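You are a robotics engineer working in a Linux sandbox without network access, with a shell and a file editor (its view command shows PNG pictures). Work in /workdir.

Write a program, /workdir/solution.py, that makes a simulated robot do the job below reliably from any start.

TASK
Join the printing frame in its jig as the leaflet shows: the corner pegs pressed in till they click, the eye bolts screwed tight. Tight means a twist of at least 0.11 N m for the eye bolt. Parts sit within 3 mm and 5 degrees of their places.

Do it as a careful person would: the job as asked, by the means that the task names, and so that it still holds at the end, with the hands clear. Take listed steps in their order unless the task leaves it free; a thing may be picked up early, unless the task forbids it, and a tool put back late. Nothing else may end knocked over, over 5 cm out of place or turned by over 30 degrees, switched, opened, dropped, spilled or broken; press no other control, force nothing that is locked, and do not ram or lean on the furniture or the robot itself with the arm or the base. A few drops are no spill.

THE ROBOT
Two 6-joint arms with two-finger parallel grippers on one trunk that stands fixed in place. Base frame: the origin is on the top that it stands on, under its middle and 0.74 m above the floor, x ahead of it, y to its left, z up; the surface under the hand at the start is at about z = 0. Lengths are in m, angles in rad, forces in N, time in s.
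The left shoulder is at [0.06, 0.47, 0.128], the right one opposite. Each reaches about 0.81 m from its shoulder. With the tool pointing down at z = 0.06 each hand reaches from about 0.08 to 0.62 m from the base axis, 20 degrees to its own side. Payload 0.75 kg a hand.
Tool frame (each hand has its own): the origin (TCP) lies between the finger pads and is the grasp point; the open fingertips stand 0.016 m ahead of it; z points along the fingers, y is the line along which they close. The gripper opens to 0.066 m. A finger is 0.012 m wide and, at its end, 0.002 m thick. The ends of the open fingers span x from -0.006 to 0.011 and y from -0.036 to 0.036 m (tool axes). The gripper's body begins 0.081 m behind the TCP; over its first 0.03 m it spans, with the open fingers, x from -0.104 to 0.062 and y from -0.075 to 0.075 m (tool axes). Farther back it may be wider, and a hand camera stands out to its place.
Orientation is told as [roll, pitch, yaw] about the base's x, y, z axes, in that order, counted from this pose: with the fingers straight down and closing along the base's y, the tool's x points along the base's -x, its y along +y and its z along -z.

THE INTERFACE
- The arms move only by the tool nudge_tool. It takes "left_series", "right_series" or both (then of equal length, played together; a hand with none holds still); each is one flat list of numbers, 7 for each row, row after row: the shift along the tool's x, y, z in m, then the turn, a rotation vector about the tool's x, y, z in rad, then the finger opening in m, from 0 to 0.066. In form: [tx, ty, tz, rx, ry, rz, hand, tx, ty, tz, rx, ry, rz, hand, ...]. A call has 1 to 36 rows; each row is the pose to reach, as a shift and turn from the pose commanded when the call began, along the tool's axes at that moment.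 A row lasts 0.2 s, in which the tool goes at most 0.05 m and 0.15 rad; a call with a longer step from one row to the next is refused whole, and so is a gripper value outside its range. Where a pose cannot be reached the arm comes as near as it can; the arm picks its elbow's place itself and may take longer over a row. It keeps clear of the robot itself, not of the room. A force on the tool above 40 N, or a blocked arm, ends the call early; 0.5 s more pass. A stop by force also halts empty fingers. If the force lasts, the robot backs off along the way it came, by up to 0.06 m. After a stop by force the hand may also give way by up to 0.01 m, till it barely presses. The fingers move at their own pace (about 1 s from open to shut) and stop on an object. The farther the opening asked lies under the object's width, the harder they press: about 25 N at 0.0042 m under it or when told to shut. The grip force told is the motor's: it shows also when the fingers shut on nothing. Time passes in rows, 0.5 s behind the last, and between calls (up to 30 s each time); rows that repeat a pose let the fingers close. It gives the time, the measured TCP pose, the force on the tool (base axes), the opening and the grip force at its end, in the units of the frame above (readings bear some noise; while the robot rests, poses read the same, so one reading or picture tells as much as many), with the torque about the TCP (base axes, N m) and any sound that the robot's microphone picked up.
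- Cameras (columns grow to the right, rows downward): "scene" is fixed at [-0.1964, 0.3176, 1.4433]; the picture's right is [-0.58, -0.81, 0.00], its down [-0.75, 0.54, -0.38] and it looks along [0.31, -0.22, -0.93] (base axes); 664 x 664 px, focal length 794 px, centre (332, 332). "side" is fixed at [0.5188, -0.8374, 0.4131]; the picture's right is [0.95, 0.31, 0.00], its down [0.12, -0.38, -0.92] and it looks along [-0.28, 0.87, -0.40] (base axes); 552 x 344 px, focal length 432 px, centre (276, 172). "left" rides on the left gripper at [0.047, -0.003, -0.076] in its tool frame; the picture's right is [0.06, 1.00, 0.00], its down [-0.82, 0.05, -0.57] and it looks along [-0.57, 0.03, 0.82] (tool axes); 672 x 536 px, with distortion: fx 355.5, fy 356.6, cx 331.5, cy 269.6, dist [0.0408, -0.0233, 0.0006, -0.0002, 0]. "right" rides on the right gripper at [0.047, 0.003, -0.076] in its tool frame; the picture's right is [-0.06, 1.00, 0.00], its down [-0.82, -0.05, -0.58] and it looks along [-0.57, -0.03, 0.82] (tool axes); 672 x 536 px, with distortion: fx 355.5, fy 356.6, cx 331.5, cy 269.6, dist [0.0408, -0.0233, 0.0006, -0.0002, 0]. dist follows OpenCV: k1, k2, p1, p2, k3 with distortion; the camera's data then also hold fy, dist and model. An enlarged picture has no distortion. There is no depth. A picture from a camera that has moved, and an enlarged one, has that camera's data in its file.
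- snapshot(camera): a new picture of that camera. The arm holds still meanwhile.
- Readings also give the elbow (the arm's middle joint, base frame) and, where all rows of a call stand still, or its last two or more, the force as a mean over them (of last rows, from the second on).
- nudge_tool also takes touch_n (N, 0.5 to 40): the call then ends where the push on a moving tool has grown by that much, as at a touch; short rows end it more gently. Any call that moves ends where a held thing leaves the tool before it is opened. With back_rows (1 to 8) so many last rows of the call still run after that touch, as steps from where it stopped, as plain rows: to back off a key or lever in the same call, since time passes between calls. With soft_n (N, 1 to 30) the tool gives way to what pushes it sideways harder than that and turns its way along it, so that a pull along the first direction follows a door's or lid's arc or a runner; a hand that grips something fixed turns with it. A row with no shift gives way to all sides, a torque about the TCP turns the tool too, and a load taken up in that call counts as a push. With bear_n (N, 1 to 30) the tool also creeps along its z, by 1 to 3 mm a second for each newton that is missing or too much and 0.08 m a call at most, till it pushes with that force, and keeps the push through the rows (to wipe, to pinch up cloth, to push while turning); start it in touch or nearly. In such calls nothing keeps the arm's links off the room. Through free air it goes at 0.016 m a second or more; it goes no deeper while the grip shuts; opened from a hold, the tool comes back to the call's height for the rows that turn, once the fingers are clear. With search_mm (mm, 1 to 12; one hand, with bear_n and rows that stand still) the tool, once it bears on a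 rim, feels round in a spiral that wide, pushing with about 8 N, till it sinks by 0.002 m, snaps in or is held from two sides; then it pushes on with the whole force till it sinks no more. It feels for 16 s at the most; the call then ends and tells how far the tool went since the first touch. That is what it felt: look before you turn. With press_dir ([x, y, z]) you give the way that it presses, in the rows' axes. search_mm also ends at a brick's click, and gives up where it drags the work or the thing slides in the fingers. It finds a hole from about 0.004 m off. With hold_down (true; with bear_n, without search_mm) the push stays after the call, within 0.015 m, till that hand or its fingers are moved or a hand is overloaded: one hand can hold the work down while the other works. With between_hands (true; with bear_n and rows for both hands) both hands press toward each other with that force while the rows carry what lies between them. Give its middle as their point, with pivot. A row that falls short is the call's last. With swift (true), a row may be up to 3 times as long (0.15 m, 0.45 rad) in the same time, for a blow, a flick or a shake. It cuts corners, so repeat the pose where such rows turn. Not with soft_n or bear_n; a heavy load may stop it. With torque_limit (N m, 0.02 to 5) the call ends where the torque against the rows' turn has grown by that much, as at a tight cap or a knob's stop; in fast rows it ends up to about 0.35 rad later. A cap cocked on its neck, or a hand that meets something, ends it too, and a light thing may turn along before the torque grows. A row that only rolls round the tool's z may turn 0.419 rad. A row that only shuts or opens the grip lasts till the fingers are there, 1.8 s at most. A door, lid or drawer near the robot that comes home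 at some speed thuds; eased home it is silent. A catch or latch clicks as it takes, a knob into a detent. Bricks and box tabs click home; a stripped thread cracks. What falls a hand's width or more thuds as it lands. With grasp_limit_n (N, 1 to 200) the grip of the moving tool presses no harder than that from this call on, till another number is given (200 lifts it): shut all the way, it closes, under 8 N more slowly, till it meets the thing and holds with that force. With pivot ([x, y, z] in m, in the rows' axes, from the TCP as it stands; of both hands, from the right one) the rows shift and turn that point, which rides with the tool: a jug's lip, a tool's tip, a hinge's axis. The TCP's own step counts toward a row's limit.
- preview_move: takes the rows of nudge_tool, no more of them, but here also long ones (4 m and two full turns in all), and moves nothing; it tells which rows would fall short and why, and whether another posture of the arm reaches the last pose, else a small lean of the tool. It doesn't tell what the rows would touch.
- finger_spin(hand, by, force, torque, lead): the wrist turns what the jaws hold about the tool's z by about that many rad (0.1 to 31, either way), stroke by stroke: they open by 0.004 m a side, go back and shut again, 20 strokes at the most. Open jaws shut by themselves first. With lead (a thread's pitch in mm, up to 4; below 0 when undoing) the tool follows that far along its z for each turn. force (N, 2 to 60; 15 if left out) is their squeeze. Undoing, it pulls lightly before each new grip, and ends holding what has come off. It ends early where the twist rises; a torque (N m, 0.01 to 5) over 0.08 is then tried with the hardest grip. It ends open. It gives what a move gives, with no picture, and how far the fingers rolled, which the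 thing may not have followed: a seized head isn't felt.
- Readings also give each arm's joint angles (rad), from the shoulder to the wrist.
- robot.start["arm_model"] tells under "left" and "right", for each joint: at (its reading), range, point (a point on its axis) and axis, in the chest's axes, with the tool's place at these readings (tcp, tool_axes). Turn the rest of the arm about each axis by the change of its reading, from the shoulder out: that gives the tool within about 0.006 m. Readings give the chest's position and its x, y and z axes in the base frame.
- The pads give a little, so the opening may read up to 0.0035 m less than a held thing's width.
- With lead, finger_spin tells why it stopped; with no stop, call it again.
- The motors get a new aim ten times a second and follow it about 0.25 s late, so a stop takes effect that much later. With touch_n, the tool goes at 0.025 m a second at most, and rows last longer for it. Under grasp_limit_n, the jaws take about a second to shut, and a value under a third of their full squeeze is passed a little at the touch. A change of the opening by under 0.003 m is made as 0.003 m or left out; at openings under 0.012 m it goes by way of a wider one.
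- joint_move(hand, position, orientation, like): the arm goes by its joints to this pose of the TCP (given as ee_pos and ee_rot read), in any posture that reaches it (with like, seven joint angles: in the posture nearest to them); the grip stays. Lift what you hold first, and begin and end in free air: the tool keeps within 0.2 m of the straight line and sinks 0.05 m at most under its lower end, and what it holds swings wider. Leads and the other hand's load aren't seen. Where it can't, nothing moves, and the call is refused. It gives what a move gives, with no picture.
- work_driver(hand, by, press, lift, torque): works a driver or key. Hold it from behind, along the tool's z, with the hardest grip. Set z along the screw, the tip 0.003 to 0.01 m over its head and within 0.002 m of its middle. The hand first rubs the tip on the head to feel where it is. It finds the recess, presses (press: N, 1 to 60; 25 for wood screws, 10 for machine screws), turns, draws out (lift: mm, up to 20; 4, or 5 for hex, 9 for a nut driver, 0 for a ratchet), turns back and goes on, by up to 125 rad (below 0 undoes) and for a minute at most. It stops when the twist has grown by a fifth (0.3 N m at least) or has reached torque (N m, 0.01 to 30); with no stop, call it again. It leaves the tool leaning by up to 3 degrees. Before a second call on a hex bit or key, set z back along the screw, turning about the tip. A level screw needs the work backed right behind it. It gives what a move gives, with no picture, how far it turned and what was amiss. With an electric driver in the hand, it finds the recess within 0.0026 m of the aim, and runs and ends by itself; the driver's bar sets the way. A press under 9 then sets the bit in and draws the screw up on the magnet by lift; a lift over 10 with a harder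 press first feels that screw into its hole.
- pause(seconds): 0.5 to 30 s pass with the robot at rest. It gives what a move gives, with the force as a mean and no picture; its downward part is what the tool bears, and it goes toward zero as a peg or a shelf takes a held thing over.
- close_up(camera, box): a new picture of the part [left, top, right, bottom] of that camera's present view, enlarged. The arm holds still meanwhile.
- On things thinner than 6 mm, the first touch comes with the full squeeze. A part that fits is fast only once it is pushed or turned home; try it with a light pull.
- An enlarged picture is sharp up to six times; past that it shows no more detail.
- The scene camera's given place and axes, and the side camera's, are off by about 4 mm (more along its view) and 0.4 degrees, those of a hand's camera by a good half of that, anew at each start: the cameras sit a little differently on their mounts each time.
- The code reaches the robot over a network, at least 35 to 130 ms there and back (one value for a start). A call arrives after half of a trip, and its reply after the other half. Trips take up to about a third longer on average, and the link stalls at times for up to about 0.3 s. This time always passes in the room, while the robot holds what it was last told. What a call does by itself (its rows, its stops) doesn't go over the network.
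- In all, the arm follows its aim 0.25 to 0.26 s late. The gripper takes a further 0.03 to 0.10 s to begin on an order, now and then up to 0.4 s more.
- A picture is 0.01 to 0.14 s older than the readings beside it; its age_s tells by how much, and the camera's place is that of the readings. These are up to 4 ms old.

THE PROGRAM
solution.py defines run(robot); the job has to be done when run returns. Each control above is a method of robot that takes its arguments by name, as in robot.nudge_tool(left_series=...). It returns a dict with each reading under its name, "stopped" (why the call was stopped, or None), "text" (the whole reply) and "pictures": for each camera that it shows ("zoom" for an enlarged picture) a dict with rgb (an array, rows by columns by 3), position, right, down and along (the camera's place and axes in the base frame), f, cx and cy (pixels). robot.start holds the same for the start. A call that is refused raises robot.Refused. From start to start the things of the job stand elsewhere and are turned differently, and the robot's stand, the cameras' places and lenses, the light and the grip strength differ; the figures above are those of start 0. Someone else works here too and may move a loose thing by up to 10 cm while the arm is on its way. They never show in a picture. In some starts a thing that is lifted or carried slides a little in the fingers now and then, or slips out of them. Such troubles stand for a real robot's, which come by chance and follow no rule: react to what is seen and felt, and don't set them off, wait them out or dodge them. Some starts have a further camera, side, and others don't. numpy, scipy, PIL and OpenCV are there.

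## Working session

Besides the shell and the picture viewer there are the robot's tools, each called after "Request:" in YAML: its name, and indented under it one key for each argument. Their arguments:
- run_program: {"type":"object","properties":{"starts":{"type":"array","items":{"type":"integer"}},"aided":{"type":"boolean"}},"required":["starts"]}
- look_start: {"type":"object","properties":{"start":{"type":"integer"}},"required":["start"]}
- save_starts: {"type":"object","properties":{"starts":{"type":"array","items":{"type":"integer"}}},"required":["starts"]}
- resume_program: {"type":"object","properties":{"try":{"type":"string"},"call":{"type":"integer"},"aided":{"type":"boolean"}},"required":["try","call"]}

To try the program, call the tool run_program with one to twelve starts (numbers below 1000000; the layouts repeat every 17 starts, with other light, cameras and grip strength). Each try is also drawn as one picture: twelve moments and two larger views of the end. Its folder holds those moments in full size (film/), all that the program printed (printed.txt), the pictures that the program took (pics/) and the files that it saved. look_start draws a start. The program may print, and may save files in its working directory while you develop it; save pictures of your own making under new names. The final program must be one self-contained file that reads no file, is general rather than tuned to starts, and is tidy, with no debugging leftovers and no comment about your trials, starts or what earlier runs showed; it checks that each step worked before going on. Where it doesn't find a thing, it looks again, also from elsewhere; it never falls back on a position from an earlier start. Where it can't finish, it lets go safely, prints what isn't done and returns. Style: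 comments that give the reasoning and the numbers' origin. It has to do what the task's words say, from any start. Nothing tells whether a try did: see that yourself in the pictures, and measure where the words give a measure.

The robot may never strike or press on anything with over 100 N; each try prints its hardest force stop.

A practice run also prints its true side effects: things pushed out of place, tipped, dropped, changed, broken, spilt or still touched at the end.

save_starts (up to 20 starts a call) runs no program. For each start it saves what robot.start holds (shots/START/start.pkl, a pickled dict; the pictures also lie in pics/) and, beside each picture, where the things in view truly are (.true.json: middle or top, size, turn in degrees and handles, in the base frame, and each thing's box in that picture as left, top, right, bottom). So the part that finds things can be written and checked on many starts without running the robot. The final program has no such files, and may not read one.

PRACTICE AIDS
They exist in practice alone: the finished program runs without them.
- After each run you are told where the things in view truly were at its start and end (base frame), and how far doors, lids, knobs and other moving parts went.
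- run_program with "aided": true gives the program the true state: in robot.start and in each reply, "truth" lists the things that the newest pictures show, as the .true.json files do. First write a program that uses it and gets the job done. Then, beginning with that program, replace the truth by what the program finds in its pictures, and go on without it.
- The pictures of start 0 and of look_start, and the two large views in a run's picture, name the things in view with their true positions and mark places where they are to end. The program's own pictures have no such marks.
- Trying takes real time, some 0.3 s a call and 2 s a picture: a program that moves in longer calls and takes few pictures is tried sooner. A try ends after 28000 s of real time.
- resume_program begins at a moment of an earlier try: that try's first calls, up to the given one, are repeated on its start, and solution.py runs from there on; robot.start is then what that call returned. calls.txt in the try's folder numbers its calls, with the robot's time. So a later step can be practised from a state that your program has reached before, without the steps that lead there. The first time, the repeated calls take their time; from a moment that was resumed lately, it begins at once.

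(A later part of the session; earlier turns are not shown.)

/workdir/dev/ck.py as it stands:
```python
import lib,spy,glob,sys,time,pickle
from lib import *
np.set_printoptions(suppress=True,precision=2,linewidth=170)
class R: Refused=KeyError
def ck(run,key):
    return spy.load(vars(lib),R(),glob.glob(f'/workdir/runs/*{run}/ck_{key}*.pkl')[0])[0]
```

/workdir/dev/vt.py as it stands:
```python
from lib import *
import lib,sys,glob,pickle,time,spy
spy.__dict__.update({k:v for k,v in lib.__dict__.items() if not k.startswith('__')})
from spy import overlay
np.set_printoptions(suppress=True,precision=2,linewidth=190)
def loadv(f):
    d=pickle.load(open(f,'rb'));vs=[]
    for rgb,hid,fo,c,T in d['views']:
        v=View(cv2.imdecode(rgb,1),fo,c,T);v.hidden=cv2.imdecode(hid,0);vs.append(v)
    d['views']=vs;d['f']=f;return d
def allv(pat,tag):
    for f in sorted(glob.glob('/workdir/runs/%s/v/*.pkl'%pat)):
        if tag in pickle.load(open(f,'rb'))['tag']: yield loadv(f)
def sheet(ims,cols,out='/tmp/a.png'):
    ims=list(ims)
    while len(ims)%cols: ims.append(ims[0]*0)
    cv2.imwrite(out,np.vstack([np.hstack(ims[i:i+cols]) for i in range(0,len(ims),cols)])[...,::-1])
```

```bash
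cd /workdir/dev; cat parts/l_job.py; cat spy.py x_job.py
```

```text
# ---------------------------------------------------------------- the job

TOP = BOARD + BAR  # of the joined frame
TIGHT = 0.33  # N m as read: three times what is asked, as the wrist's own friction shows in it


class Place:
    """Where one part belongs, the part once it is there, and whether it has been made fast."""

    def __init__(self, name, kind, T):
        self.name, self.kind, self.T = name, kind, T
        self.thing, self.fast = None, False


def places(J):
    """The leaflet's steps, for a jig at J. Each bar goes halfway between its stop and its mates."""
    sides = (("left", -1), ("right", 1))
    yield Place("dark long bar", "dark bar", J @ flat(0, 0.0753, BOARD, 0))
    yield Place("pale long bar", "pale bar", J @ flat(0, -0.0753, BOARD, 0))
    for side, x in sides:
        yield Place(f"{side} short bar", "short bar", J @ flat(0.1053 * x, 0, BOARD, np.pi / 2))
    for (side, x), (end, y) in itertools.product(sides, (("far", 1), ("near", -1))):
        yield Place(f"{end} {side} peg", "peg", J @ shift((0.105 * x, 0.075 * y, TOP)))
    for side, x in sides:
        yield Place(f"{side} eye bolt", "bolt", J @ shift((0.05 * x, 0.075, TOP)))


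def standing(point):
    return [flat(*point, yaw) for yaw in rad(range(0, 360, 15))]


class Job(Handler):
    def __init__(self, robot):
        super().__init__(robot)
        self.places = []

    def prepare(self):
        plan = self.survey()
        self.room.chart(plan)
        self.whole.T[:3, 3] = plan.eye
        doubtful = self.room.spot(plan)
        self.room.finish_chart(doubtful)
        self.room.adopt(doubtful)
        for arm in self.arms:
            self.calibrate(arm)
        self.places = list(places(self.room.jig.T))

    def loose(self, *kinds):
        return [thing for thing in self.room.of_kind(*kinds) if not thing.mounted]

    def part_for(self, place):
        if not self.loose(place.kind):
            raise Setback(f"a {place.kind} is missing")
        return min(self.loose(place.kind), key=lambda thing: norm(thing.middle - place.T[:3, 3]))

    def hole(self, place):
        """The top of a peg's or bolt's hole, where the bars have really come to lie."""
        holes = np.vstack([carry(bar.T, bar.shape.holes[:, :3]) for bar in self.room.things if bar.mounted])
        return holes[norm(holes - place.T[:3, 3], axis=1).argmin()]

    def goals(self, place):
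        if place.kind in SMALL:
            return standing(place.T[:3, 3] - Z * SHAPES[place.kind].ENTRY)
        return [place.T, place.T @ flat(0, 0, 0, np.pi)]

    # ---- bars

    def clear(self, place, but):
        """Move off the jig what lies in a bar's way, or would be too near it to be picked up."""
        bar = Thing(place.kind, place.T)
        for thing in self.loose(*{other.kind for other in self.places}):
            points = carry(thing.T, thing.shape.balls[:, :3])
            points = points[self.room.ground.board_distance(points) < -0.005]
            if thing is not but and (bar.distance(points) < (0.03 if thing.kind in SMALL else 0.012)).any():
                planner = Planner(self.room, self.arms, thing)
                goals = [T for other in self.places if other.kind == thing.kind for T in self.goals(other)]
                self.lay_down(self.take(thing, lambda: planner.by_stopover(goals)))

    def lay_bar(self, place):
        thing = self.part_for(place)
        self.clear(place, thing)
        goals = self.goals(place)
        hold = self.bring(self.fetch(thing, goals), goals)
        self.seat_bar(hold.arm, hold.goal)
        self.let_go(hold.arm, hold.release)
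        thing.T = hold.goal
        self.examine(hold.arm, thing)
        ends = thing.shape.holes[:2, :3]
        if norm(carry(thing.T, ends) - carry(hold.goal, ends), axis=1).max() > 0.0028:
            raise Setback(f"the {place.name} has come to lie beside its place")
        place.thing, place.fast, thing.mounted = thing, True, True

    # ---- pegs

    def set_small(self, place):
        """Stand a peg or a bolt in its hole, deep enough to stay there by itself."""
        place.T = shift(self.hole(place))
        thing, goals = self.part_for(place), self.goals(place)
        hold = self.fetch(thing, goals)
        if thing.kind == "bolt":
            self.check_hold(hold.arm)
            self.stand_up(hold.arm)
        hold = self.bring(hold, goals)
        self.insert(hold.arm, hold.goal, thing.shape.ENTRY)
        self.let_go(hold.arm, hold.release)
        thing.T = flat(*place.T[:2, 3], thing.T[2, 3], heading(thing.T[:3, 0]))
        place.thing, thing.mounted = thing, True

    def confirm(self, arm, place):
        """See that the part does stand in its hole; if not, it counts as loose again."""
        thing, place.thing = place.thing, None
        try:
            self.examine(arm, thing)
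            if norm((thing.middle - place.T[:3, 3])[:2]) > 0.004 or thing.T[2, 2] < 0.97:
                raise Setback(f"the {place.name} stands askew")
            place.thing = thing
        finally:
            thing.mounted = place.thing is thing

    def press(self, place):
        """Press a peg home with the shut fingers' ends, harder and harder until it snaps.

        It stands 6 mm proud on its catch, but 10 mm if it is caught on the lower bar.
        """
        thing, planner = place.thing, Planner(self.room, self.arms, place.thing)
        top = place.T[:3, 3] + Z * (Peg.LENGTH - Peg.SHANK)
        poses = [(arm, upright(top, yaw, tilt)) for arm in self.arms for yaw in rad(range(0, 360, 30))
                 for tilt in (0, 0.15, 0.3)]
        arm, H = min(poses, key=lambda entry: planner.strain(*entry))
        self.use(arm)
        arm.opening = 0.03
        arm.travel(above(H))
        self.confirm(arm, place)
        for _ in range(4):
            arm.grip(0)
            arm.settle(above(H, 0.02), 0.001)
            arm.lower(H)
            for force in (12, 17, 21, 24, 27, 29, 31, 33, 35, 37, 39):
                proud = arm.push(H, force)
                if ("snap" in arm.reply["text"] or arm.reply["stopped"] or proud < 0.002
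                        or arm.read("force")[2] > (15 if proud > 0.0095 else 35)):  # it stops at 40 N
                    break
            for _ in range(2):
                proud = arm.push(H, min(force, 24)) if 0.001 < proud < 0.0095 else proud
            arm.step(above(H, max(proud, 0) + 0.008), free=False)
            if proud < 0.0025:
                break
            if proud > 0.0085:
                self.coax(arm, above(H, proud))
        arm.step(above(H))
        if abs(proud) > 0.0025:
            raise Setback(f"the {place.name} won't go home")
        thing.T, place.fast = shift(top - Z * Peg.LENGTH), True

    def coax(self, arm, top):
        """Take a caught peg by its head and feel round for the lower bar's hole."""
        arm.grip(0.03)
        arm.settle(above(top, -0.009), 0.001)
        arm.grip(0)
        height = arm.hand[2, 3]
        for _ in range(3):
            if arm.hand[2, 3] > height - 0.0025:
                arm.bear(5, search_mm=3)
        arm.grip(0.03)
        arm.step(above(top, 0.01), free=False)

    # ---- bolts

    def swing_path(self, arm, tip, outward, lean):
        """Poses of the hand that bring the held bolt's tip to a wall, leaning by that much, and
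        keep it there while the bolt comes upright."""
        excess = swing_angle(arm.in_hand) - SWUNG
        end = flat(*tip, heading(outward * excess) + np.pi / 2)
        path = [shift(-(outward + Z) * 0.003 * left) @ end @ pose(turn(X * left * np.clip(excess, -lean, lean)))
                @ inv(swung(arm.in_hand, SWUNG + left * excess))
                for left in np.linspace(1, 0, 3 + int(abs(excess) / 0.25))]
        return [shift(outward * 0.008) @ path[0]] + path

    def stand_up(self, arm):
        """Swing a bolt, held by the rim of its eye, to point along the fingers: its tip is set
        against a side of the frame, which the jig holds, and the hand goes round it."""
        ways = []
        bars = [thing for thing in self.room.things if thing.mounted and thing.kind not in SMALL]
        for bar, side, along, lean in itertools.product(bars, (1, -1), (0, 0.025, -0.025), (0.7, 0.85, 1.0)):
            tip, outward = carry(bar.T, (along, side * (WIDTH / 2 + 0.0027), BAR - 0.008)), side * bar.T[:3, 1]
            path = self.swing_path(arm, tip, outward, lean)
            poses = [above(path[0]), *path, above(path[-1])]
            ease = min(map(arm.ease, poses))
            if ease > 0:
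                joints = np.array([arm.true.solve(H) for H in poses])
                room = self.room.clearance(np.vstack([arm.balls(q) for q in joints]))
                if room > 0.005 and np.abs(np.diff(joints, axis=0)).max() < 0.5:
                    ways.append((min(ease, 0.4) - 0.3 * lean - norm(tip - arm.hand[:3, 3]) / 2, path, outward))
        if not ways:
            raise Setback("there is no room to stand a bolt up")
        _, path, outward = max(ways, key=lambda way: way[0])
        arm.travel(above(path[0]))
        arm.look()
        for H in [above(path[0], 0.015), *path]:
            arm.step(H, free=False)
        trim = arm.trim.copy()  # what is learnt while pushing sideways doesn't hold in free air
        arm.settle(path[-1], 0.0007)
        arm.trim, arm.in_hand = trim, swung(arm.in_hand)
        arm.step(shift(outward * 0.004) @ path[-1], free=False)
        arm.rise(0.03)

    def screw(self, place):
        """Turn a standing bolt home by half turns, holding its eye by the faces.

        Its thread has a pitch of 1 mm, so the last 6.5 mm of its shank take some 13 strokes.
        """
        thing, hole = place.thing, place.T[:3, 3]
        arm = max(self.arms, key=lambda arm: arm.ease(upright(hole + 0.04 * Z, 0)))
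        first, last, limit = -2.0, np.pi - 2.0, 2.9  # rolls of the wrist: a stroke, and its reserve

        def at(roll, z):
            H = upright((*hole[:2], z), 0)
            return H @ pose(turn(Z * (roll - arm.reach(H @ OFF_AXIS)[5]))) @ OFF_AXIS

        def twist():
            return abs(arm.read("wrist_torque")[2])

        def facing():
            """The first roll at which the fingers face the eye."""
            roll = arm.reach(upright(hole + 0.02 * Z, 0))[5] - heading(thing.T[:3, 0])
            return first - 0.3 + (roll - first + 0.3) % np.pi

        self.use(arm)
        arm.opening = 0.04  # the open fingers go round the eye
        arm.travel(at(facing() + 1, hole[2] + 0.05))
        self.confirm(arm, place)
        z, lowest = (tip + EyeBolt.HEAD - 0.003 for tip in (thing.T[2, 3], hole[2] - EyeBolt.SHANK))
        arm.step(at(facing(), hole[2] + 0.04))
        for _ in range(22):
            roll = facing()
            arm.step(at(roll, z), free=False)
            arm.settle(at(roll, z), 0.001)
            if not 0.002 < arm.grip(0) < 0.009:
                raise Setback(f"the fingers missed the {place.name}")
            # A call's aim scatters with the turn in it, so the hand is centred anew twice on the way.
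            for goal in np.linspace(roll, last, 2 + int((last - roll) / 1.2))[1:]:
                arm.step(at(arm.q[5], z - 0.001), free=False)
                rows = np.linspace(arm.aim, np.r_[arm.aim[:5], goal], 2 + int(abs(goal - arm.aim[5]) / 0.1))
                if arm.send(rows[1:], torque_limit=0.1)["stopped"] or twist() > 0.13:
                    break
            # The twist grows over the last 0.4 rad, and then the collar stands on its seat.
            for ahead, goal in enumerate(np.arange(arm.q[5], limit, 0.025)[1:]):
                if not (arm.reply["stopped"] or 0 < ahead < 6 or twist() > 0.1) or place.fast:
                    break
                arm.step(at(goal, z - 0.001), free=False)
                place.fast = twist() > TIGHT
            z = max(lowest, z - (arm.q[5] - roll) / (2 * np.pi) * 0.001)
            thing.T = flat(*hole[:2], z + 0.003 - EyeBolt.HEAD, heading(arm.hand[:3, 0]))
            arm.grip(0.04)
            if place.fast:
                break
        arm.rise(0.025)
        if not place.fast:
            raise Setback(f"the {place.name} doesn't get tight")

    # ---- the whole

    def work(self):
        for place in self.places:
            if not place.thing:
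                (self.set_small if place.kind in SMALL else self.lay_bar)(place)
            if not place.fast:
                (self.press if place.kind == "peg" else self.screw)(place)


def run(robot):
    job = Job(robot)
    for _ in range(12):
        try:
            if job.places:
                job.recover()
            else:
                job.prepare()
            job.work()
            break
        except Setback as setback:
            print(f"Setback: {setback}.")
    job.retire()
    left = [place.name for place in job.places if not place.fast]
    print("The frame is joined." if job.places and not left else f"Not done: {', '.join(left) or 'all of it'}.")
"""dev logging: spy.install(globals(), robot)"""
import sys,time,pickle,os,traceback
import numpy as np,cv2
np.set_printoptions(suppress=True,precision=1,linewidth=200)
F=None;N=[0];STATE={}
def log(*a):
    print(*a,file=F,flush=True)
def install(G,robot,keep=True):
    global F
    F=open('log.txt','w');os.makedirs('v',exist_ok=True)
    globals().update({k:v for k,v in G.items() if not k.startswith('__') and k not in('run','log')})
    calls=[0];state=STATE;state['G']=G
    for name in('nudge_tool','joint_move','snapshot','close_up','pause','finger_spin'):
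        def w(f=getattr(robot,name),name=name):
            def g(**k):
                r=f(**k);calls[0]+=1
                if r.get('truth'): state['truth']=r['truth'];state.setdefault('all',{}).update({(t['name'],tuple(t.get('centre',()))):t for t in r['truth']})
                t=[l for l in r['text'].split('\n') if not l.startswith(('left_','right_','clock','chest','left joints allow','right joints allow'))]
                t=' '.join(t)
                if name not in('snapshot','close_up') and (r['stopped'] or any(x in t.lower() for x in('heard','sound','click','thud','crack','slid','slip'))): log('    TEXT#%d'%calls[0],t[:400])
                return r
            return g
        try: setattr(robot,name,w())
        except Exception as e: log('nowrap',e)
    def wrap_(cls,name,after=None,before=None):
        if not hasattr(cls,name): return
        f=getattr(cls,name)
        def g(*a,**k):
            c=before(*a,**k) if before else None
            r=f(*a,**k)
            if after: after(r,c,*a,**k)
            return r
        setattr(cls,name,g)
    wrap_(Arm,'step',lambda r,c,s,T,free=True,push=0:log('      #%d %s'%(calls[0],'push%.0f'%push if push else 'step'),s.side[0],'z%.1f'%(T[2,3]*1e3),gap(T,s.hand)*1e3,'F',s.read('force'),'M%.0f'%(s.read('wrist_torque')[2]*100),'w%.1f'%(s.width*1e3),'' if free else '*'))
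    wrap_(Arm,'learn',before=lambda s,c,n:log('    innov',s.side,gap(s.hand@s.mount,c)*1e3))
    wrap_(Arm,'grip',lambda r,c,s,o,**k:log('    #%d grip %.1f -> %.1f'%(calls[0],o*1e3,r*1e3),s.read('gripper_force'),'moved',gap(c,s.hand)*1e3),lambda s,*a,**k:s.hand)
    wrap_(Arm,'lower',lambda r,c,s,*a,**k:log('    lower left %.1f'%(r*1e3)))
    wrap_(Arm,'travel',before=lambda s,T,*a,**k:log('    #%d travel'%calls[0],s.side,T[:3,3]*1e3,'tilt %.2f'%tilt_of(T)))
    wrap_(Lookout,'views',lambda r,c,*a,**k:state.update(views=r))
    def shot(tag,shape,T,T0,arm):
        vs=state['views'];N[0]+=1;im=np.vstack([overlay(v,shape,T,300,1.25) for v in vs])
        cv2.putText(im,'%d %s'%(N[0],tag),(3,14),0,.45,(255,255,0));cv2.imwrite('v/%03d.jpg'%N[0],im[...,::-1])
        if keep: pickle.dump(dict(tag=tag,views=[(cv2.imencode('.png',v.rgb)[1],cv2.imencode('.png',v.hidden)[1],v.focal,v.centre,v.T) for v in vs],T=T,T0=T0,H=arm.hand,w=arm.width),open('v/%03d.pkl'%N[0],'wb'))
        return N[0]
    for c in(Shape,Peg,EyeBolt): wrap_(c,'fit',lambda r,c,*a,**k:state.update(merit=r[1:],n=state.get('n',0)+1))
    wrap_(EyeBolt,'fit_held',lambda r,c,*a,**k:state.update(merit=r[1:],n=state.get('n',0)+1))
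    def examine(s,arm,t,*a,f=Handler.examine,**k):
        T0=t.T;state['n']=0
        try: return f(s,arm,t,*a,**k)
        finally: log('  examine',t.kind,gap(T0@shift(t.shape.middle),t.T@shift(t.shape.middle))*1e3,'merit %.2f %.2f'%state['merit'],'n',state['n'],'v',shot('ex '+t.kind,t.shape,t.T,T0,arm))
    Handler.examine=examine
    def pre(s,arm,*a): state['n']=0;return arm.in_hand
    wrap_(Handler,'check_hold',lambda r,g,s,arm,*a:log('  in hand',gap(np.eye(4),arm.in_hand@inv(g))*1e3,'merit %.2f %.2f'%state['merit'],'n',state['n'],'v',shot('in '+arm.held.kind,arm.held.shape,arm.hand@arm.in_hand,arm.hand@g,arm)),pre)
    JF=open('joints.txt','w')
    wrap_(Arm,'step',lambda r,c,s,T,free=True,push=0:print(int(s.side=='left'),int(free),*['%.5f'%x for x in np.r_[c,s.true.solve(T),s.aim,s.q,s.chain.joints(s.read('joint angles')),s.trim.ravel(),s.read('force'),s.read('wrist_torque')]],file=JF,flush=True),lambda s,*a,**k:np.r_[s.q,s.aim])
    def truth(kind,p):
        n={'pale bar':'pale long bar','dark bar':'dark long bar','peg':'corner peg','bolt':'eye bolt'}.get(kind,kind)
        c=[t for t in state.get('truth',[]) if t['name']==n]
        if c: t=min(c,key=lambda t:norm(np.array(t['centre'])-p));return np.array(t['centre'])*1e3,(np.array(t['centre'])-p)*1e3,t.get('yaw'),t.get('tilt')
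    wrap_(Handler,'take',lambda h,c,s,t,*a:log(' took',h.arm.side,h.width,'tilts %.2f %.2f'%(tilt_of(t.T@h.grasp),tilt_of(h.goal@h.grasp)),'to',h.goal[:3,3]*1e3),lambda s,t,*a:log(' #%d TAKE'%calls[0],t.kind,t.middle*1e3,'cpu %.0f'%time.process_time()))
    for n in('seat_bar','let_go','lay_down','lay_bar','set_small','press','recount','screw','stand_up','insert','put_aside','search','coax'):
        wrap_(Job,n,before=lambda *a,n=n,**k:log(' #%d %s'%(calls[0],n.upper()),getattr(a[1],'name','') if len(a)>1 else ''))
    def recover(s,f=Job.recover):
        if state.pop('skip',0): return
        checkpoint(s,'recover');f(s)
        for t in s.room.things: log('    thing',t.kind,t.middle*1e3,'%.2f'%t.merit,t.mounted,truth(t.kind,t.middle))
    Job.recover=recover
    wrap_(Job,'set_small',before=lambda s,p:p.name in('far left peg','left eye bolt') and checkpoint(s,'work'))
    wrap_(Arm,'bear',lambda r,c,s,*a,**k:log('    bear',gap(c,s.hand)*1e3),lambda s,*a,**k:s.hand)
    wrap_(Arm,'send',lambda r,c,s,*a,**k:'torque_limit' in k and log('      #%d turn %.2f'%(calls[0],s.q[5]),'F',s.read('force'),'M',s.read('wrist_torque')*100,'w%.1f'%(s.width*1e3)))
    def keep_plan(v,c,s):
        state['plans']=state.get('plans',0)+1;pickle.dump(dict(views=[(cv2.imencode('.jpg',v.rgb,[1,97])[1],cv2.imencode('.png',v.hidden)[1],v.focal,v.centre,v.T)],truth=dict(state.get('all',{}))),open('plan%d.pkl'%state['plans'],'wb'))
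    wrap_(Lookout,'survey',keep_plan,lambda s:state.update(all={}))
    def sb(s,*a): Exception.__init__(s,*a);log('#%d SETBACK'%calls[0],*a,'@',' < '.join(f.name for f in traceback.extract_stack()[::-1] if f.name not in('g','sb','examine'))[:70])
    Setback.__init__=sb
    state['calls']=calls;state['truthof']=truth
    return state
def overlay(view,shape,T,size=400,pad=1.15,gamma=.7):
    m=carry(T,shape.middle);c=view.project(m);r=shape.radius*pad*view.scale(m)
    if r>330 and shape.radius>.05: r=336;c=np.array([336,268.])
    k=size/2/r
    M=np.array([[k,0,size/2-k*c[0]],[0,k,size/2-k*c[1]]])
    im=cv2.warpAffine(view.rgb,M,(size,size),flags=cv2.INTER_CUBIC);im=(255*(im/255.)**gamma).astype('u1')
    hid=cv2.warpAffine(view.hidden,M,(size,size),flags=0)>0;im[hid,2]=np.minimum(im[hid,2].astype(int)+40,255)
    if 0: s=shape.skins[FINE];e=s[abs((unit(s[:,3:])*unit(carry(inv(T),view.eye)-s[:,:3])).sum(1))<.13][::3]
    else: e=shape.edges(carry(inv(T),view.eye))
    for u in np.clip((view.project(carry(T,e[:,:3]))-c)*k+size/2,-99,999): cv2.circle(im,(int(u[0]*16),int(u[1]*16)),14,(255,0,0),-1,cv2.LINE_AA,4)
    return im

def save(G,job,robot,name):
    class P(pickle.Pickler):
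        def persistent_id(s,o):
            if o is robot: return ('robot',0)
            if isinstance(o,type) and o.__name__ in G and o.__module__==G['Arm'].__module__: return ('cls',o.__name__)
            if isinstance(o,G['Shape']): return ('shape',[k for k,v in G['SHAPES'].items() if v is o][0])
    P(open(name,'wb')).dump(job);log('CHECKPOINT',name,STATE['calls'])
def load(G,robot,name):
    class U(pickle.Unpickler):
        def persistent_load(s,p): return robot if p[0]=='robot' else G[p[1]] if p[0]=='cls' else G['SHAPES'][p[1]]
    return U(open(name,'rb')).load()
def key(r): return r['left_ee_pos'][1]+r['right_ee_pos'][1]+r['clock']/100
def checkpoint(job,*todo):
    r=job.robot.pause(seconds=.5);save(STATE['G'],(job,todo),job.robot,'ck_%.4f.pkl'%key(r));


_run=run
def run(robot):
    import sys,traceback,glob,time;sys.path.insert(0,'/workdir/dev');import spy
    st=spy.install(globals(),robot)
    try:
        if robot.start['clock']>1:
            f=min(glob.glob('/workdir/runs/*/ck_*.pkl'),key=lambda f:abs(float(f.split('ck_')[1][:-4])-spy.key(robot.start)));print(f,spy.key(robot.start))
            job,todo=spy.load(globals(),robot,f)
            J=globals()['Job'];globals()['Job']=lambda r:job;spy.STATE['Job']=J
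            if todo[0]=='work': spy.STATE['skip']=1
        _run(robot)
    except Exception as e:
        spy.log(traceback.format_exc());print('END',repr(e))
    print('calls',st['calls'],'cpu %.0f'%time.process_time())
```

```bash
cd /workdir/dev; cat pv.py; for d in ../runs/033_*; do echo $d $(ls $d | grep plan | tr '\n' ' '); done; ./py pv.py 033_start0:2:.27,.34 033_start1:1:.21,-.135 033_start1:7:.21,-.135 033_start2:1:.317,.097 033_start3:1:.279,.158 033_start3:10:.455,.02 033_start4:2:.428,.061 033_start10:1:.292,-.191 033_start10:1:.6,-.6:.12 033_start13:2:.25,-.25
```

```text
"""pv.py RUN:plan:x,y[:half] ... crops of saved plans with the things of the next checkpoint"""
from ck import *
from vt import loadv
import re,cv2
def crop(spec,size=330):
    run,k,xy,*h=spec.split(':');k=int(k);d=glob.glob(f'/workdir/runs/*{run}')[0];half=float(h[0]) if h else .06
    v=loadv(f'{d}/plan{k}.pkl')['views'][0];n=1;key=None
    for l in open(d+'/log.txt'):
        n+='RECOUNT' in l
        if 'CHECKPOINT' in l and n>=k: key=re.search(r'ck_(.*)\.pkl',l)[1];break
    m=np.r_[eval(xy),.01];c=v.project(m);s=size/2/(half*v.scale(m))
    im=cv2.warpAffine(v.rgb,np.array([[s,0,size/2-s*c[0]],[0,s,size/2-s*c[1]]]),(size,size),flags=cv2.INTER_CUBIC);im=(255*(im/255.)**.75).astype('u1')
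    if key:
        room=ck(run,key).room
        for t in room.things+[room.jig]+room.fixed[4:]:
            e=t.shape.edges(carry(inv(t.T),v.eye))[::2]
            for u in np.clip((v.project(carry(t.T,e[:,:3]))-c)*s+size/2,-99,999): cv2.circle(im,(int(u[0]*16),int(u[1]*16)),12,{'peg':(255,0,0),'bolt':(0,255,255)}.get(t.kind,(255,255,0)),-1,cv2.LINE_AA,4)
    return cv2.putText(im,spec[4:],(3,14),0,.45,(255,255,255))
ims=[crop(s) for s in sys.argv[1:]];c=min(4,len(ims))
while len(ims)%c: ims.append(ims[0]*0)
cv2.imwrite('/tmp/a.png',np.vstack([np.hstack(ims[i:i+c]) for i in range(0,len(ims),c)])[...,::-1])
../runs/033_start0 plan1.pkl plan10.pkl plan11.pkl plan12.pkl plan2.pkl plan3.pkl plan4.pkl plan5.pkl plan6.pkl plan7.pkl plan8.pkl plan9.pkl
../runs/033_start1 plan1.pkl plan10.pkl plan11.pkl plan12.pkl plan2.pkl plan3.pkl plan4.pkl plan5.pkl plan6.pkl plan7.pkl plan8.pkl plan9.pkl
../runs/033_start10 plan1.pkl
../runs/033_start11 plan1.pkl plan10.pkl plan11.pkl plan2.pkl plan3.pkl plan4.pkl plan5.pkl plan6.pkl plan7.pkl plan8.pkl plan9.pkl
../runs/033_start13 plan1.pkl plan2.pkl plan3.pkl plan4.pkl plan5.pkl
../runs/033_start2 plan1.pkl plan10.pkl plan11.pkl plan12.pkl plan2.pkl plan3.pkl plan4.pkl plan5.pkl plan6.pkl plan7.pkl plan8.pkl plan9.pkl
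../runs/033_start3 plan1.pkl plan10.pkl plan11.pkl plan12.pkl plan2.pkl plan3.pkl plan4.pkl plan5.pkl plan6.pkl plan7.pkl plan8.pkl plan9.pkl
../runs/033_start4 plan1.pkl plan10.pkl plan11.pkl plan12.pkl plan2.pkl plan3.pkl plan4.pkl plan5.pkl plan6.pkl plan7.pkl plan8.pkl plan9.pkl
```

View /tmp/a.png

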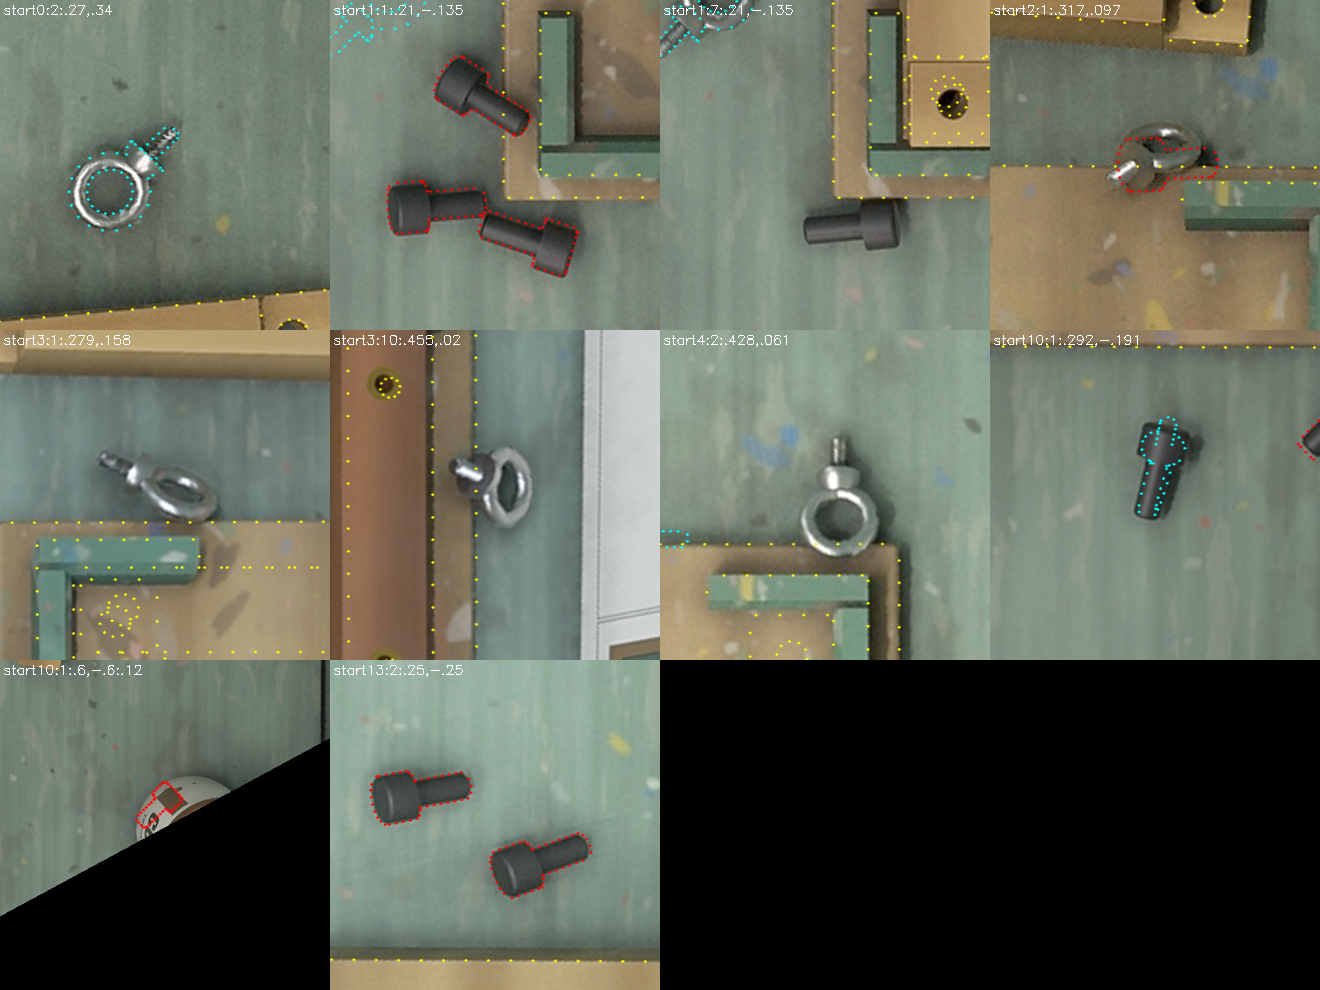

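```bash
cd /workdir/dev; grep -n "SETBACK" ../runs/033_start0/log.txt ../runs/033_start3/log.txt ../runs/033_start11/log.txt | cut -c9-130; cat sb
```

```text
033_start0/log.txt:80:#93 SETBACK the left arm was stopped: stopped (left hand): the force on the tool passed its limit at
033_start0/log.txt:124:#136 SETBACK the left arm was stopped: stopped (left hand): the force on the tool passed its limit 
033_start0/log.txt:163:#174 SETBACK the left arm was stopped: stopped (left hand): the force on the tool passed its limit 
033_start0/log.txt:205:#215 SETBACK the left arm was stopped: stopped (left hand): the force on the tool passed its limit 
033_start0/log.txt:247:#256 SETBACK the left arm was stopped: stopped (left hand): the force on the tool passed its limit 
033_start0/log.txt:288:#296 SETBACK the left arm was stopped: stopped (left hand): the force on the tool passed its limit 
033_start0/log.txt:328:#335 SETBACK the left arm was stopped: stopped (left hand): the force on the tool passed its limit 
033_start0/log.txt:898:#842 SETBACK a bolt won't go into its hole @ insert < set_small < work < run < run < <module> < _ru
033_start0/log.txt:1028:#962 SETBACK a bolt won't go into its hole @ insert < set_small < work < run < run < <module> < _r
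033_start0/log.txt:1148:#1073 SETBACK a bolt won't go into its hole @ insert < set_small < work < run < run < <module> < _
033_start0/log.txt:1270:#1185 SETBACK a bolt won't go into its hole @ insert < set_small < work < run < run < <module> < _
033_start0/log.txt:1388:#1293 SETBACK a bolt won't go into its hole @ insert < set_small < work < run < run < <module> < _
033_start3/log.txt:227:#224 SETBACK a short bar has slipped from the fingers @ call < send < follow < travel < bring < lay
033_start3/log.txt:354:#337 SETBACK a short bar won't go into the jig @ seat_bar < lay_bar < work < run < run < <module> <
033_start3/log.txt:935:#841 SETBACK a bolt won't go into its hole @ insert < set_small < work < run < run < <module> < _ru
033_start3/log.txt:1029:#929 SETBACK a bolt has slipped from the fingers @ call < step < lower < insert < set_small < work
033_start3/log.txt:1163:#1050 SETBACK a bolt won't go into its hole @ insert < set_small < work < run < run < <module> < _
033_start3/log.txt:1293:#1171 SETBACK a bolt won't go into its hole @ insert < set_small < work < run < run < <module> < _
033_start3/log.txt:1409:#1277 SETBACK a bolt won't go into its hole @ insert < set_small < work < run < run < <module> < _
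033_start3/log.txt:1480:#1343 SETBACK a bolt has slipped from the fingers @ call < step < stand_up < set_small < work < ru
033_start3/log.txt:1513:#1378 SETBACK a bolt isn't where it was @ take < fetch < set_small < work < run < run < <module> <
033_start3/log.txt:1540:#1407 SETBACK a bolt isn't where it was @ take < fetch < set_small < work < run < run < <module> <
033_start3/log.txt:1568:#1437 SETBACK a bolt isn't where it was @ take < fetch < set_small < work < run < run < <module> <
033_start3/log.txt:1596:#1467 SETBACK a bolt isn't where it was @ take < fetch < set_small < work < run < run < <module> <
033_start11/log.txt:139:#141 SETBACK a short bar has slipped from the fingers @ call < send < follow < travel < bring < la
033_start11/log.txt:664:#606 SETBACK a bolt won't go into its hole @ insert < set_small < work < run < run < <module> < _r
033_start11/log.txt:764:#698 SETBACK a bolt won't go into its hole @ insert < set_small < work < run < run < <module> < _r
033_start11/log.txt:837:#765 SETBACK a bolt has slipped from the fingers @ call < step < stand_up < set_small < work < run
033_start11/log.txt:1131:#1042 SETBACK a bolt has slipped from the fingers @ call < step < take < fetch < set_small < work
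033_start11/log.txt:1237:#1141 SETBACK a bolt won't go into its hole @ insert < set_small < work < run < run < <module> < 
033_start11/log.txt:1432:#1314 SETBACK a bolt won't go into its hole @ insert < set_small < work < run < run < <module> < 
033_start11/log.txt:1640:#1503 SETBACK a bolt won't go into its hole @ insert < set_small < work < run < run < <module> < 
033_start11/log.txt:1765:#1618 SETBACK a bolt won't go into its hole @ insert < set_small < work < run < run < <module> < 
033_start11/log.txt:1888:#1731 SETBACK a bolt won't go into its hole @ insert < set_small < work < run < run < <module> < 
033_start11/log.txt:2050:#1874 SETBACK a bolt won't go into its hole @ insert < set_small < work < run < run < <module> < 
033_start11/log.txt:2059:#1879 SETBACK a bolt has slipped from the fingers @ call < send < follow < travel < lay_down < pu
#!/bin/bash
# sb RUN N [before] [after]: context of the N-th setback
f=$(ls /workdir/runs/*$1/log.txt); n=$(grep -n SETBACK $f | sed -n "$2p" | cut -d: -f1)
sed -n "$((n-${3:-12})),$((n+${4:-0}))p" $f | grep -v -e innov -e CHECKP -e ' thing ' | sed 's/  */ /g; s/\[ /[/g; s/ \]/]/g; s/ < work.*//' | cut -c1-${5:-150}
```

```bash
cd /workdir/dev; ./sb 033_start0 8 75; echo ======; ./sb 033_start11 2 62
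```

```text
 #775 step l z20.8 [0.2 0.1 -0.1 1.4 -0.3 -1.6] F [-1. 0.3 -0.7] M0 w41.7 
 #776 step l z15.4 [-0.1 0.1 0.6 -0.2 -3.1 -1.7] F [0.5 -0.8 1.4] M0 w41.7 *
 #777 step l z10.1 [0.1 0.3 -0.3 -0.2 -1.6 -1.8] F [1. -0.8 1.1] M-4 w41.7 *
 #778 step l z4.8 [-0.4 0.1 -0.5 -0.3 -1.6 -1.9] F [0.4 0. 2.1] M-3 w41.7 *
 lower left -0.5
 #779 step l z1.8 [0.1 -0.2 0. 1.1 -0.1 -1.] F [-0.4 0.6 0.9] M-1 w41.7 
 #780 grip 0.0 -> 28.2 24.9 moved [0. 0.2 -0.5 0. -0. -0.]
 #781 step l z13.3 [0.3 -0.1 0.3 0.2 -0.1 0.2] F [-0.2 -0.7 -1.9] M2 w28.2 *
 #782 step l z46.8 [0.4 0.5 0.6 -1.1 -3.4 -1.1] F [0.4 -0.2 -2.3] M-2 w28.2 
 took left 0.028 tilts 0.06 1.74 to [348. 146.7 28.]
 in hand [0.2 0.1 1.5 -11.6 56.9 -22.7] merit 0.93 0.91 n 35 v 40
 #784 STAND_UP 
 #784 travel left [298. 156.6 93.] tilt 1.04
 #786 step l z93.0 [-0.8 0.8 -1.1 4.5 -0.6 -1.8] F [-1.1 0.4 -0.3] M-2 w28.2 
 #788 step l z63.0 [-0.2 0.2 -1.3 4.8 -3.1 -5.2] F [0.9 0.6 -0.3] M-6 w28.2 *
 #789 step l z48.0 [-0.7 0.7 -0.7 4.6 -1. -3.9] F [0.7 0.8 1.3] M1 w28.2 *
 #790 step l z48.0 [-0.6 -0.3 -1.7 4.1 -1.9 -4.4] F [2. -2.6 -1.9] M2 w28.2 *
 #791 step l z50.1 [-0.8 -0.2 -0.6 2. 1.6 -5.2] F [-0.5 0.1 -2.] M-5 w28.2 *
 #792 step l z52.0 [-1. -0.8 -0.4 -1.8 -2.8 -7.9] F [0.4 -1.4 -1.9] M-2 w28.2 *
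 #793 step l z53.7 [-1. -0.7 -0.7 -3.3 0.6 -4.] F [-1.2 -1.2 -2.1] M-1 w28.2 *
 #794 step l z55.0 [-1. -0.5 -0.1 -3.4 -3. -3.5] F [-0.2 -1.9 -1.8] M-2 w28.2 *
 #795 step l z56.1 [-0.7 -1. -0.2 1. -0.8 -2.] F [0.1 -1.6 -2.4] M5 w28.2 *
 #796 step l z56.9 [-0.8 -0.8 0.4 0.1 0. -6.8] F [0.4 -0.7 -2.7] M4 w28.2 *
 #797 step l z57.4 [-1.1 -1.6 -0. -1.7 2.5 -3.1] F [-3.2 -0.5 -0.5] M3 w28.2 *
 #798 step l z57.4 [-1.2 -0.6 -0.3 3.2 -0.3 -4.8] F [1.9 -2.7 -0.8] M-1 w28.2 
 #799 step l z57.4 [0.1 -0.3 0.1 -3.5 -0.2 -0.8] F [0.8 -0.7 -0.3] M-3 w28.2 
 #800 step l z57.4 [-1.1 0.8 -0.4 -1.8 1.7 -2.7] F [-1. 1.6 -0.1] M-1 w28.2 *
 #801 step l z87.0 [-0.1 0.3 -0.6 2.9 1.1 -3.1] F [1.1 -0.3 -2.] M5 w28.2 *
 #801 travel left [349.1 147.1 102.4] tilt 0.45
 #803 step l z102.4 [-0.3 0.4 -0.2 -5.8 6.3 1.5] F [-0.6 3. -1.] M3 w28.2 
 in hand [0.7 -0.1 -1.3 23.8 75.2 4.6] merit 1.20 0.90 n 15 v 41
 #805 travel left [348.5 144.3 101.6] tilt 0.53
 #807 step l z101.6 [-0.1 -0.1 -0.7 3.8 -2.1 -0.1] F [1.5 -2.1 0.3] M-4 w28.2 
 in hand [0.4 -0. 0.4 25.3 -13. -93.5] merit 1.10 0.90 n 35 v 42
 #809 INSERT 
 #810 step l z72.2 [-1.1 -0.4 -0.2 -2.7 3.8 -4.] F [0.3 -0.4 1.3] M-3 w28.2 
 #811 step l z68.2 [-0.6 -0.2 -1. 0.2 -0.3 -8.6] F [0.5 -0.6 1.6] M-4 w28.2 
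 #812 step l z68.2 [0.1 0.8 -1.8 4.9 0.5 -3.7] F [0.9 -1.2 -1.2] M2 w28.2 
 #813 step l z68.2 [-1. -0.3 -1.4 1.9 4.8 5.8] F [1.4 -1. -0.9] M-1 w28.2 
 #814 step l z68.2 [-0.5 0.7 -0.5 3.9 5.1 4.9] F [-0.1 -0.9 -1.6] M5 w28.2 
 #815 step l z68.2 [1.2 -0.2 0.8 -4.4 -4.5 0.3] F [0.5 -0.2 -1.1] M-4 w28.2 
 #816 step l z68.2 [-0.2 0.1 0.2 -0.1 -0.2 0.3] F [0.7 -0.6 -1.6] M0 w28.2 
 #817 step l z65.6 [-0.1 -0.7 0.1 -3. 1. -5.5] F [0.2 -0.4 1.1] M5 w28.2 *
 #818 step l z62.8 [0.5 -1.2 2.5 -3.2 -5.2 -4.2] F [-1.8 1.4 5.3] M-2 w28.2 *
 lower left 8.1
 #819 step l z73.2 [0.3 0.5 -0.1 6.6 -0.8 0.2] F [0.2 -0.7 -1.7] M2 w28.2 *
 in hand [0.1 -0.2 -0.7 8.9 -16.5 -0.6] merit 1.13 0.90 n 35 v 43
 #822 step l z71.6 [-0. 0.4 -0.7 1.5 -1.7 -2.] F [0. 0.8 0.8] M-3 w28.2 
 #823 step l z67.6 [-1. -0.4 0.2 -1.7 1.3 -4.8] F [0. -0.9 0.5] M-1 w28.2 
 #824 step l z67.6 [-0.9 0.9 -0.9 3.5 4.9 1.7] F [-0.4 -0.7 -1.4] M2 w28.2 
 #825 step l z67.6 [-0.8 0.9 -0.8 4.8 4.1 -2.8] F [0. 0.4 -0.6] M1 w28.2 
 #826 step l z67.6 [0.6 -0.6 -0. -3.6 -0.7 3.1] F [0.3 0.1 0.1] M1 w28.2 
 #827 step l z67.6 [-1.5 0.1 -0.5 2.9 2.9 -5.3] F [0.3 0.2 -2.3] M1 w28.2 
 #828 step l z67.6 [0.4 0.4 -0.4 1.6 -0.9 -2.4] F [0.4 -0.2 -0.9] M0 w28.2 
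 #829 step l z67.6 [0.5 -0. 0. -3.7 1. 1.2] F [-0.5 -1. -0.4] M-7 w28.2 
 #830 step l z64.9 [0.5 -0. 0.5 1.8 -2.6 -1.6] F [0.1 -1.2 1.9] M1 w28.2 *
 #831 step l z62.2 [1. -0.9 2.8 -6.5 -5.9 -3.5] F [0.1 0.7 4.3] M-4 w28.2 *
 lower left 8.4
 #832 step l z72.6 [0.4 -0.4 0.4 4.5 4.3 -0.8] F [0.9 -0.4 -1.4] M4 w28.2 *
 in hand [-0.2 0. 0.6 1.4 28.2 -2.8] merit 1.14 0.92 n 15 v 44
 #835 step l z72.1 [0.4 -0.6 1.1 1.2 -4.5 3.3] F [2.3 -2.2 -0.8] M-4 w28.2 
 #836 step l z68.1 [1.3 0.8 0.5 -1.2 1.1 5.] F [0.4 0.5 0.2] M0 w28.2 
 #837 step l z68.1 [-0. -0.4 -0.4 0.3 -3.1 -0.6] F [-0.2 0.4 -1.3] M5 w28.2 
 #838 step l z65.1 [-0.1 -0. 0.1 -4.9 0.5 3.1] F [0.1 0.5 3.4] M-4 w28.2 *
 #839 step l z62.4 [-0.1 -0.4 2.8 -2.4 -3.6 -1.5] F [-1.3 1.8 6.1] M3 w28.2 *
 lower left 8.1
 #840 step l z73.1 [-0. -0.3 0.4 2.1 -2.8 -2.6] F [0.2 -0.1 -2.] M-2 w28.2 *
 in hand [0.1 0. -0. 5.8 7.4 -0.7] merit 1.12 0.91 n 35 v 45
#842 SETBACK a bolt won't go into its hole @ insert < set_small
======
 #551 step l z14.4 [0.5 0.1 0.5 -0.1 -1. -0.3] F [0.5 -0.7 -0.5] M-1 w41.8 
 #552 step l z14.4 [0.5 0.1 0.5 -0.1 -1. -0.3] F [0.2 -1.4 0.3] M0 w41.8 
 #553 step l z14.4 [0.5 0.1 0.5 -0.1 -1. -0.3] F [1.3 -0.6 0.3] M0 w41.8 
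 #554 step l z14.4 [0.5 0.1 0.6 -0.1 -1. -0.3] F [0.6 -1. 0.3] M5 w41.8 
 #555 step l z14.4 [0.5 0.1 0.6 -0.1 -1. -0.3] F [0.3 -1.3 -0.2] M1 w41.8 
 #556 grip 0.0 -> 28.2 30.0 moved [-0.1 0.1 -0. 0. -0. 0.]
 #557 step l z26.9 [-0.5 0.3 -0.9 3.4 2.2 -0.5] F [-0.3 -0.9 -2.] M0 w28.2 *
 #558 step l z59.4 [0.2 0.4 -0.7 3. 1.6 -0.] F [0.4 0.3 -1.6] M2 w28.2 
 took left 0.028 tilts 0.04 1.70 to [410. 138.3 28.]
 in hand [0.8 0. 0.2 4. -21.4 -0.4] merit 0.92 0.92 n 35 v 40
 #560 STAND_UP 
 #560 travel left [305.5 63.3 93.5] tilt 1.01
 #562 step l z93.5 [-0.7 0.4 -1.4 -0.3 5.9 3.4] F [0.2 -2.7 -1.5] M9 w28.2 
 #564 step l z63.5 [0.2 0.1 -0.7 -0.2 0.3 1.3] F [1.2 -0.3 0.3] M6 w28.2 *
 #565 step l z48.5 [0.2 0.8 -0.8 -0.1 -0. 3.8] F [0.2 -0.9 0.] M8 w28.2 *
 #566 step l z48.5 [1. 0.7 -1.4 2.2 0.4 6.3] F [1.1 -2.6 -1.8] M-5 w28.2 *
 #567 step l z50.6 [1.5 1.3 -0.5 0.7 2.7 3.7] F [0. -0.7 -2.3] M3 w28.2 *
 #568 step l z52.5 [2.4 1.5 -0.7 6.7 -1.7 2.7] F [1. -0.2 -1.] M3 w28.2 *
 #569 step l z54.1 [2.3 1.8 -0.5 5.4 -1.7 2.9] F [1. -0.7 -1.7] M-1 w28.2 *
 #570 step l z55.4 [2.2 1.6 0.1 6.1 -1.6 3.2] F [1.1 -0.4 -1.6] M2 w28.2 *
 #571 step l z56.5 [2.8 1.7 -0.1 2.5 -0. 0.4] F [0.7 -0.1 -2.3] M4 w28.2 *
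 #572 step l z57.2 [2.5 1.7 -0.1 0.3 -3.3 2.4] F [1.1 -0.5 -3.2] M-5 w28.2 *
 #573 step l z57.6 [2.2 1.8 0.6 7. -4. 2.7] F [-0.1 0.2 -1.5] M2 w28.2 *
 #574 step l z57.6 [0.9 0.8 -0.3 0.5 0.6 4.6] F [1. -0.7 0.8] M0 w28.2 
 #575 step l z57.6 [0.3 1. -0.3 3.2 -1.3 -0.1] F [0.3 0. 0.8] M4 w28.2 
 #576 step l z57.6 [0.1 -0.5 1.2 0.5 0.7 3.5] F [-1.1 1.3 -1.7] M-1 w28.2 
 #577 step l z57.6 [0.1 -0.4 1. 0.5 0.7 3.5] F [1.2 -2. -0.1] M8 w28.2 
 #578 step l z57.6 [0.5 0.7 -1.4 1.2 0.4 -1.] F [-0.3 1.4 -0.5] M-4 w28.2 *
 #579 step l z86.2 [-1.1 -0.3 -0.6 1.4 4.5 -2.4] F [0.5 -0.7 -2.3] M-5 w28.2 *
 #579 travel left [410.3 136.4 102.6] tilt 0.45
 #581 step l z102.6 [-0.4 0.7 -0.1 5.9 -1.6 -5.4] F [0.8 -0.9 -1.1] M3 w28.2 
 in hand [0.3 -0. -0.1 7. 18.6 1.9] merit 1.14 0.90 n 35 v 41
 #583 INSERT 
 #584 step l z72.7 [0.1 0.6 -0.6 -0.3 2.2 -3.3] F [1.2 -0.7 0.8] M0 w28.2 
 #585 step l z68.7 [-0.7 0.1 -0.3 2.5 0.2 -5.9] F [0.6 0.3 0.2] M-2 w28.2 
 #586 step l z68.7 [0.4 1. -0.7 1.6 -0.1 -1.8] F [0.3 0.1 0.] M1 w28.2 
 #587 step l z68.7 [-0.1 -0.1 -0.8 2.5 0.4 4.1] F [1.5 -0.5 1.] M1 w28.2 
 #588 step l z65.3 [-0.1 -0.1 0.9 -3.1 -1.7 -1.7] F [-1.3 0.3 4.] M2 w28.2 *
 #589 step l z62.8 [0.8 -0.7 3.5 -7.2 -4.9 2.3] F [-1.4 0.6 5.] M0 w28.2 *
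 lower left 8.6
 #590 step l z73.7 [-0.4 0.9 -1.2 5.3 1.2 -6.1] F [0.5 0.1 -1.5] M7 w28.2 *
 in hand [-0.3 -0. 0.5 -32.7 4. 12.] merit 1.17 0.91 n 35 v 42
 #593 step l z73.0 [0.6 0.3 1. -3. -5.4 -1.8] F [-1.3 0.7 0.1] M0 w28.2 
 #594 step l z69.0 [-0.3 -0.1 -1.1 3.2 4.3 -3.3] F [-0.2 -0.1 0.3] M0 w28.2 
 #595 step l z65.4 [0.4 -0.5 0.7 1.6 2.8 -0.8] F [0.1 0.3 4.5] M-5 w28.2 *
 #596 step l z62.9 [0.7 -1.2 3.2 -0.6 0.2 1.2] F [-0.8 -0.5 5.5] M0 w28.2 *
 lower left 8.2
 #597 step l z74.0 [-0.5 0.6 -0.8 2.7 -0.5 -3.2] F [-0.6 -0.3 -2.5] M2 w28.2 *
 in hand [0.1 -0.1 0.1 32. 45.6 -10.] merit 1.06 0.91 n 35 v 43
 #600 step l z73.1 [0.1 0.4 -0.3 1.7 -0.7 -4.1] F [2.5 -1.4 -0.6] M-2 w28.2 
 #601 step l z69.1 [-0.1 0.5 -0.5 -0. -1.4 -0.9] F [0.5 -0.5 0.5] M-2 w28.2 
 #602 step l z66.0 [0.6 -0.7 0.8 -3.4 -0.6 5.2] F [-0.3 0.2 0.3] M-2 w28.2 *
 #603 step l z63.4 [1.3 -2. 2.7 -6.7 -6.3 7.8] F [0. -1.2 8.1] M-1 w28.2 *
 lower left 8.0
 #604 step l z74.1 [-0.1 1.1 -0.5 6.3 -1.7 3.3] F [0.1 -0.4 -1.6] M5 w28.2 *
 in hand [0. 0.1 -0.2 -5.7 -2.2 -2.6] merit 1.15 0.91 n 35 v 44
#606 SETBACK a bolt won't go into its hole @ insert < set_small
```

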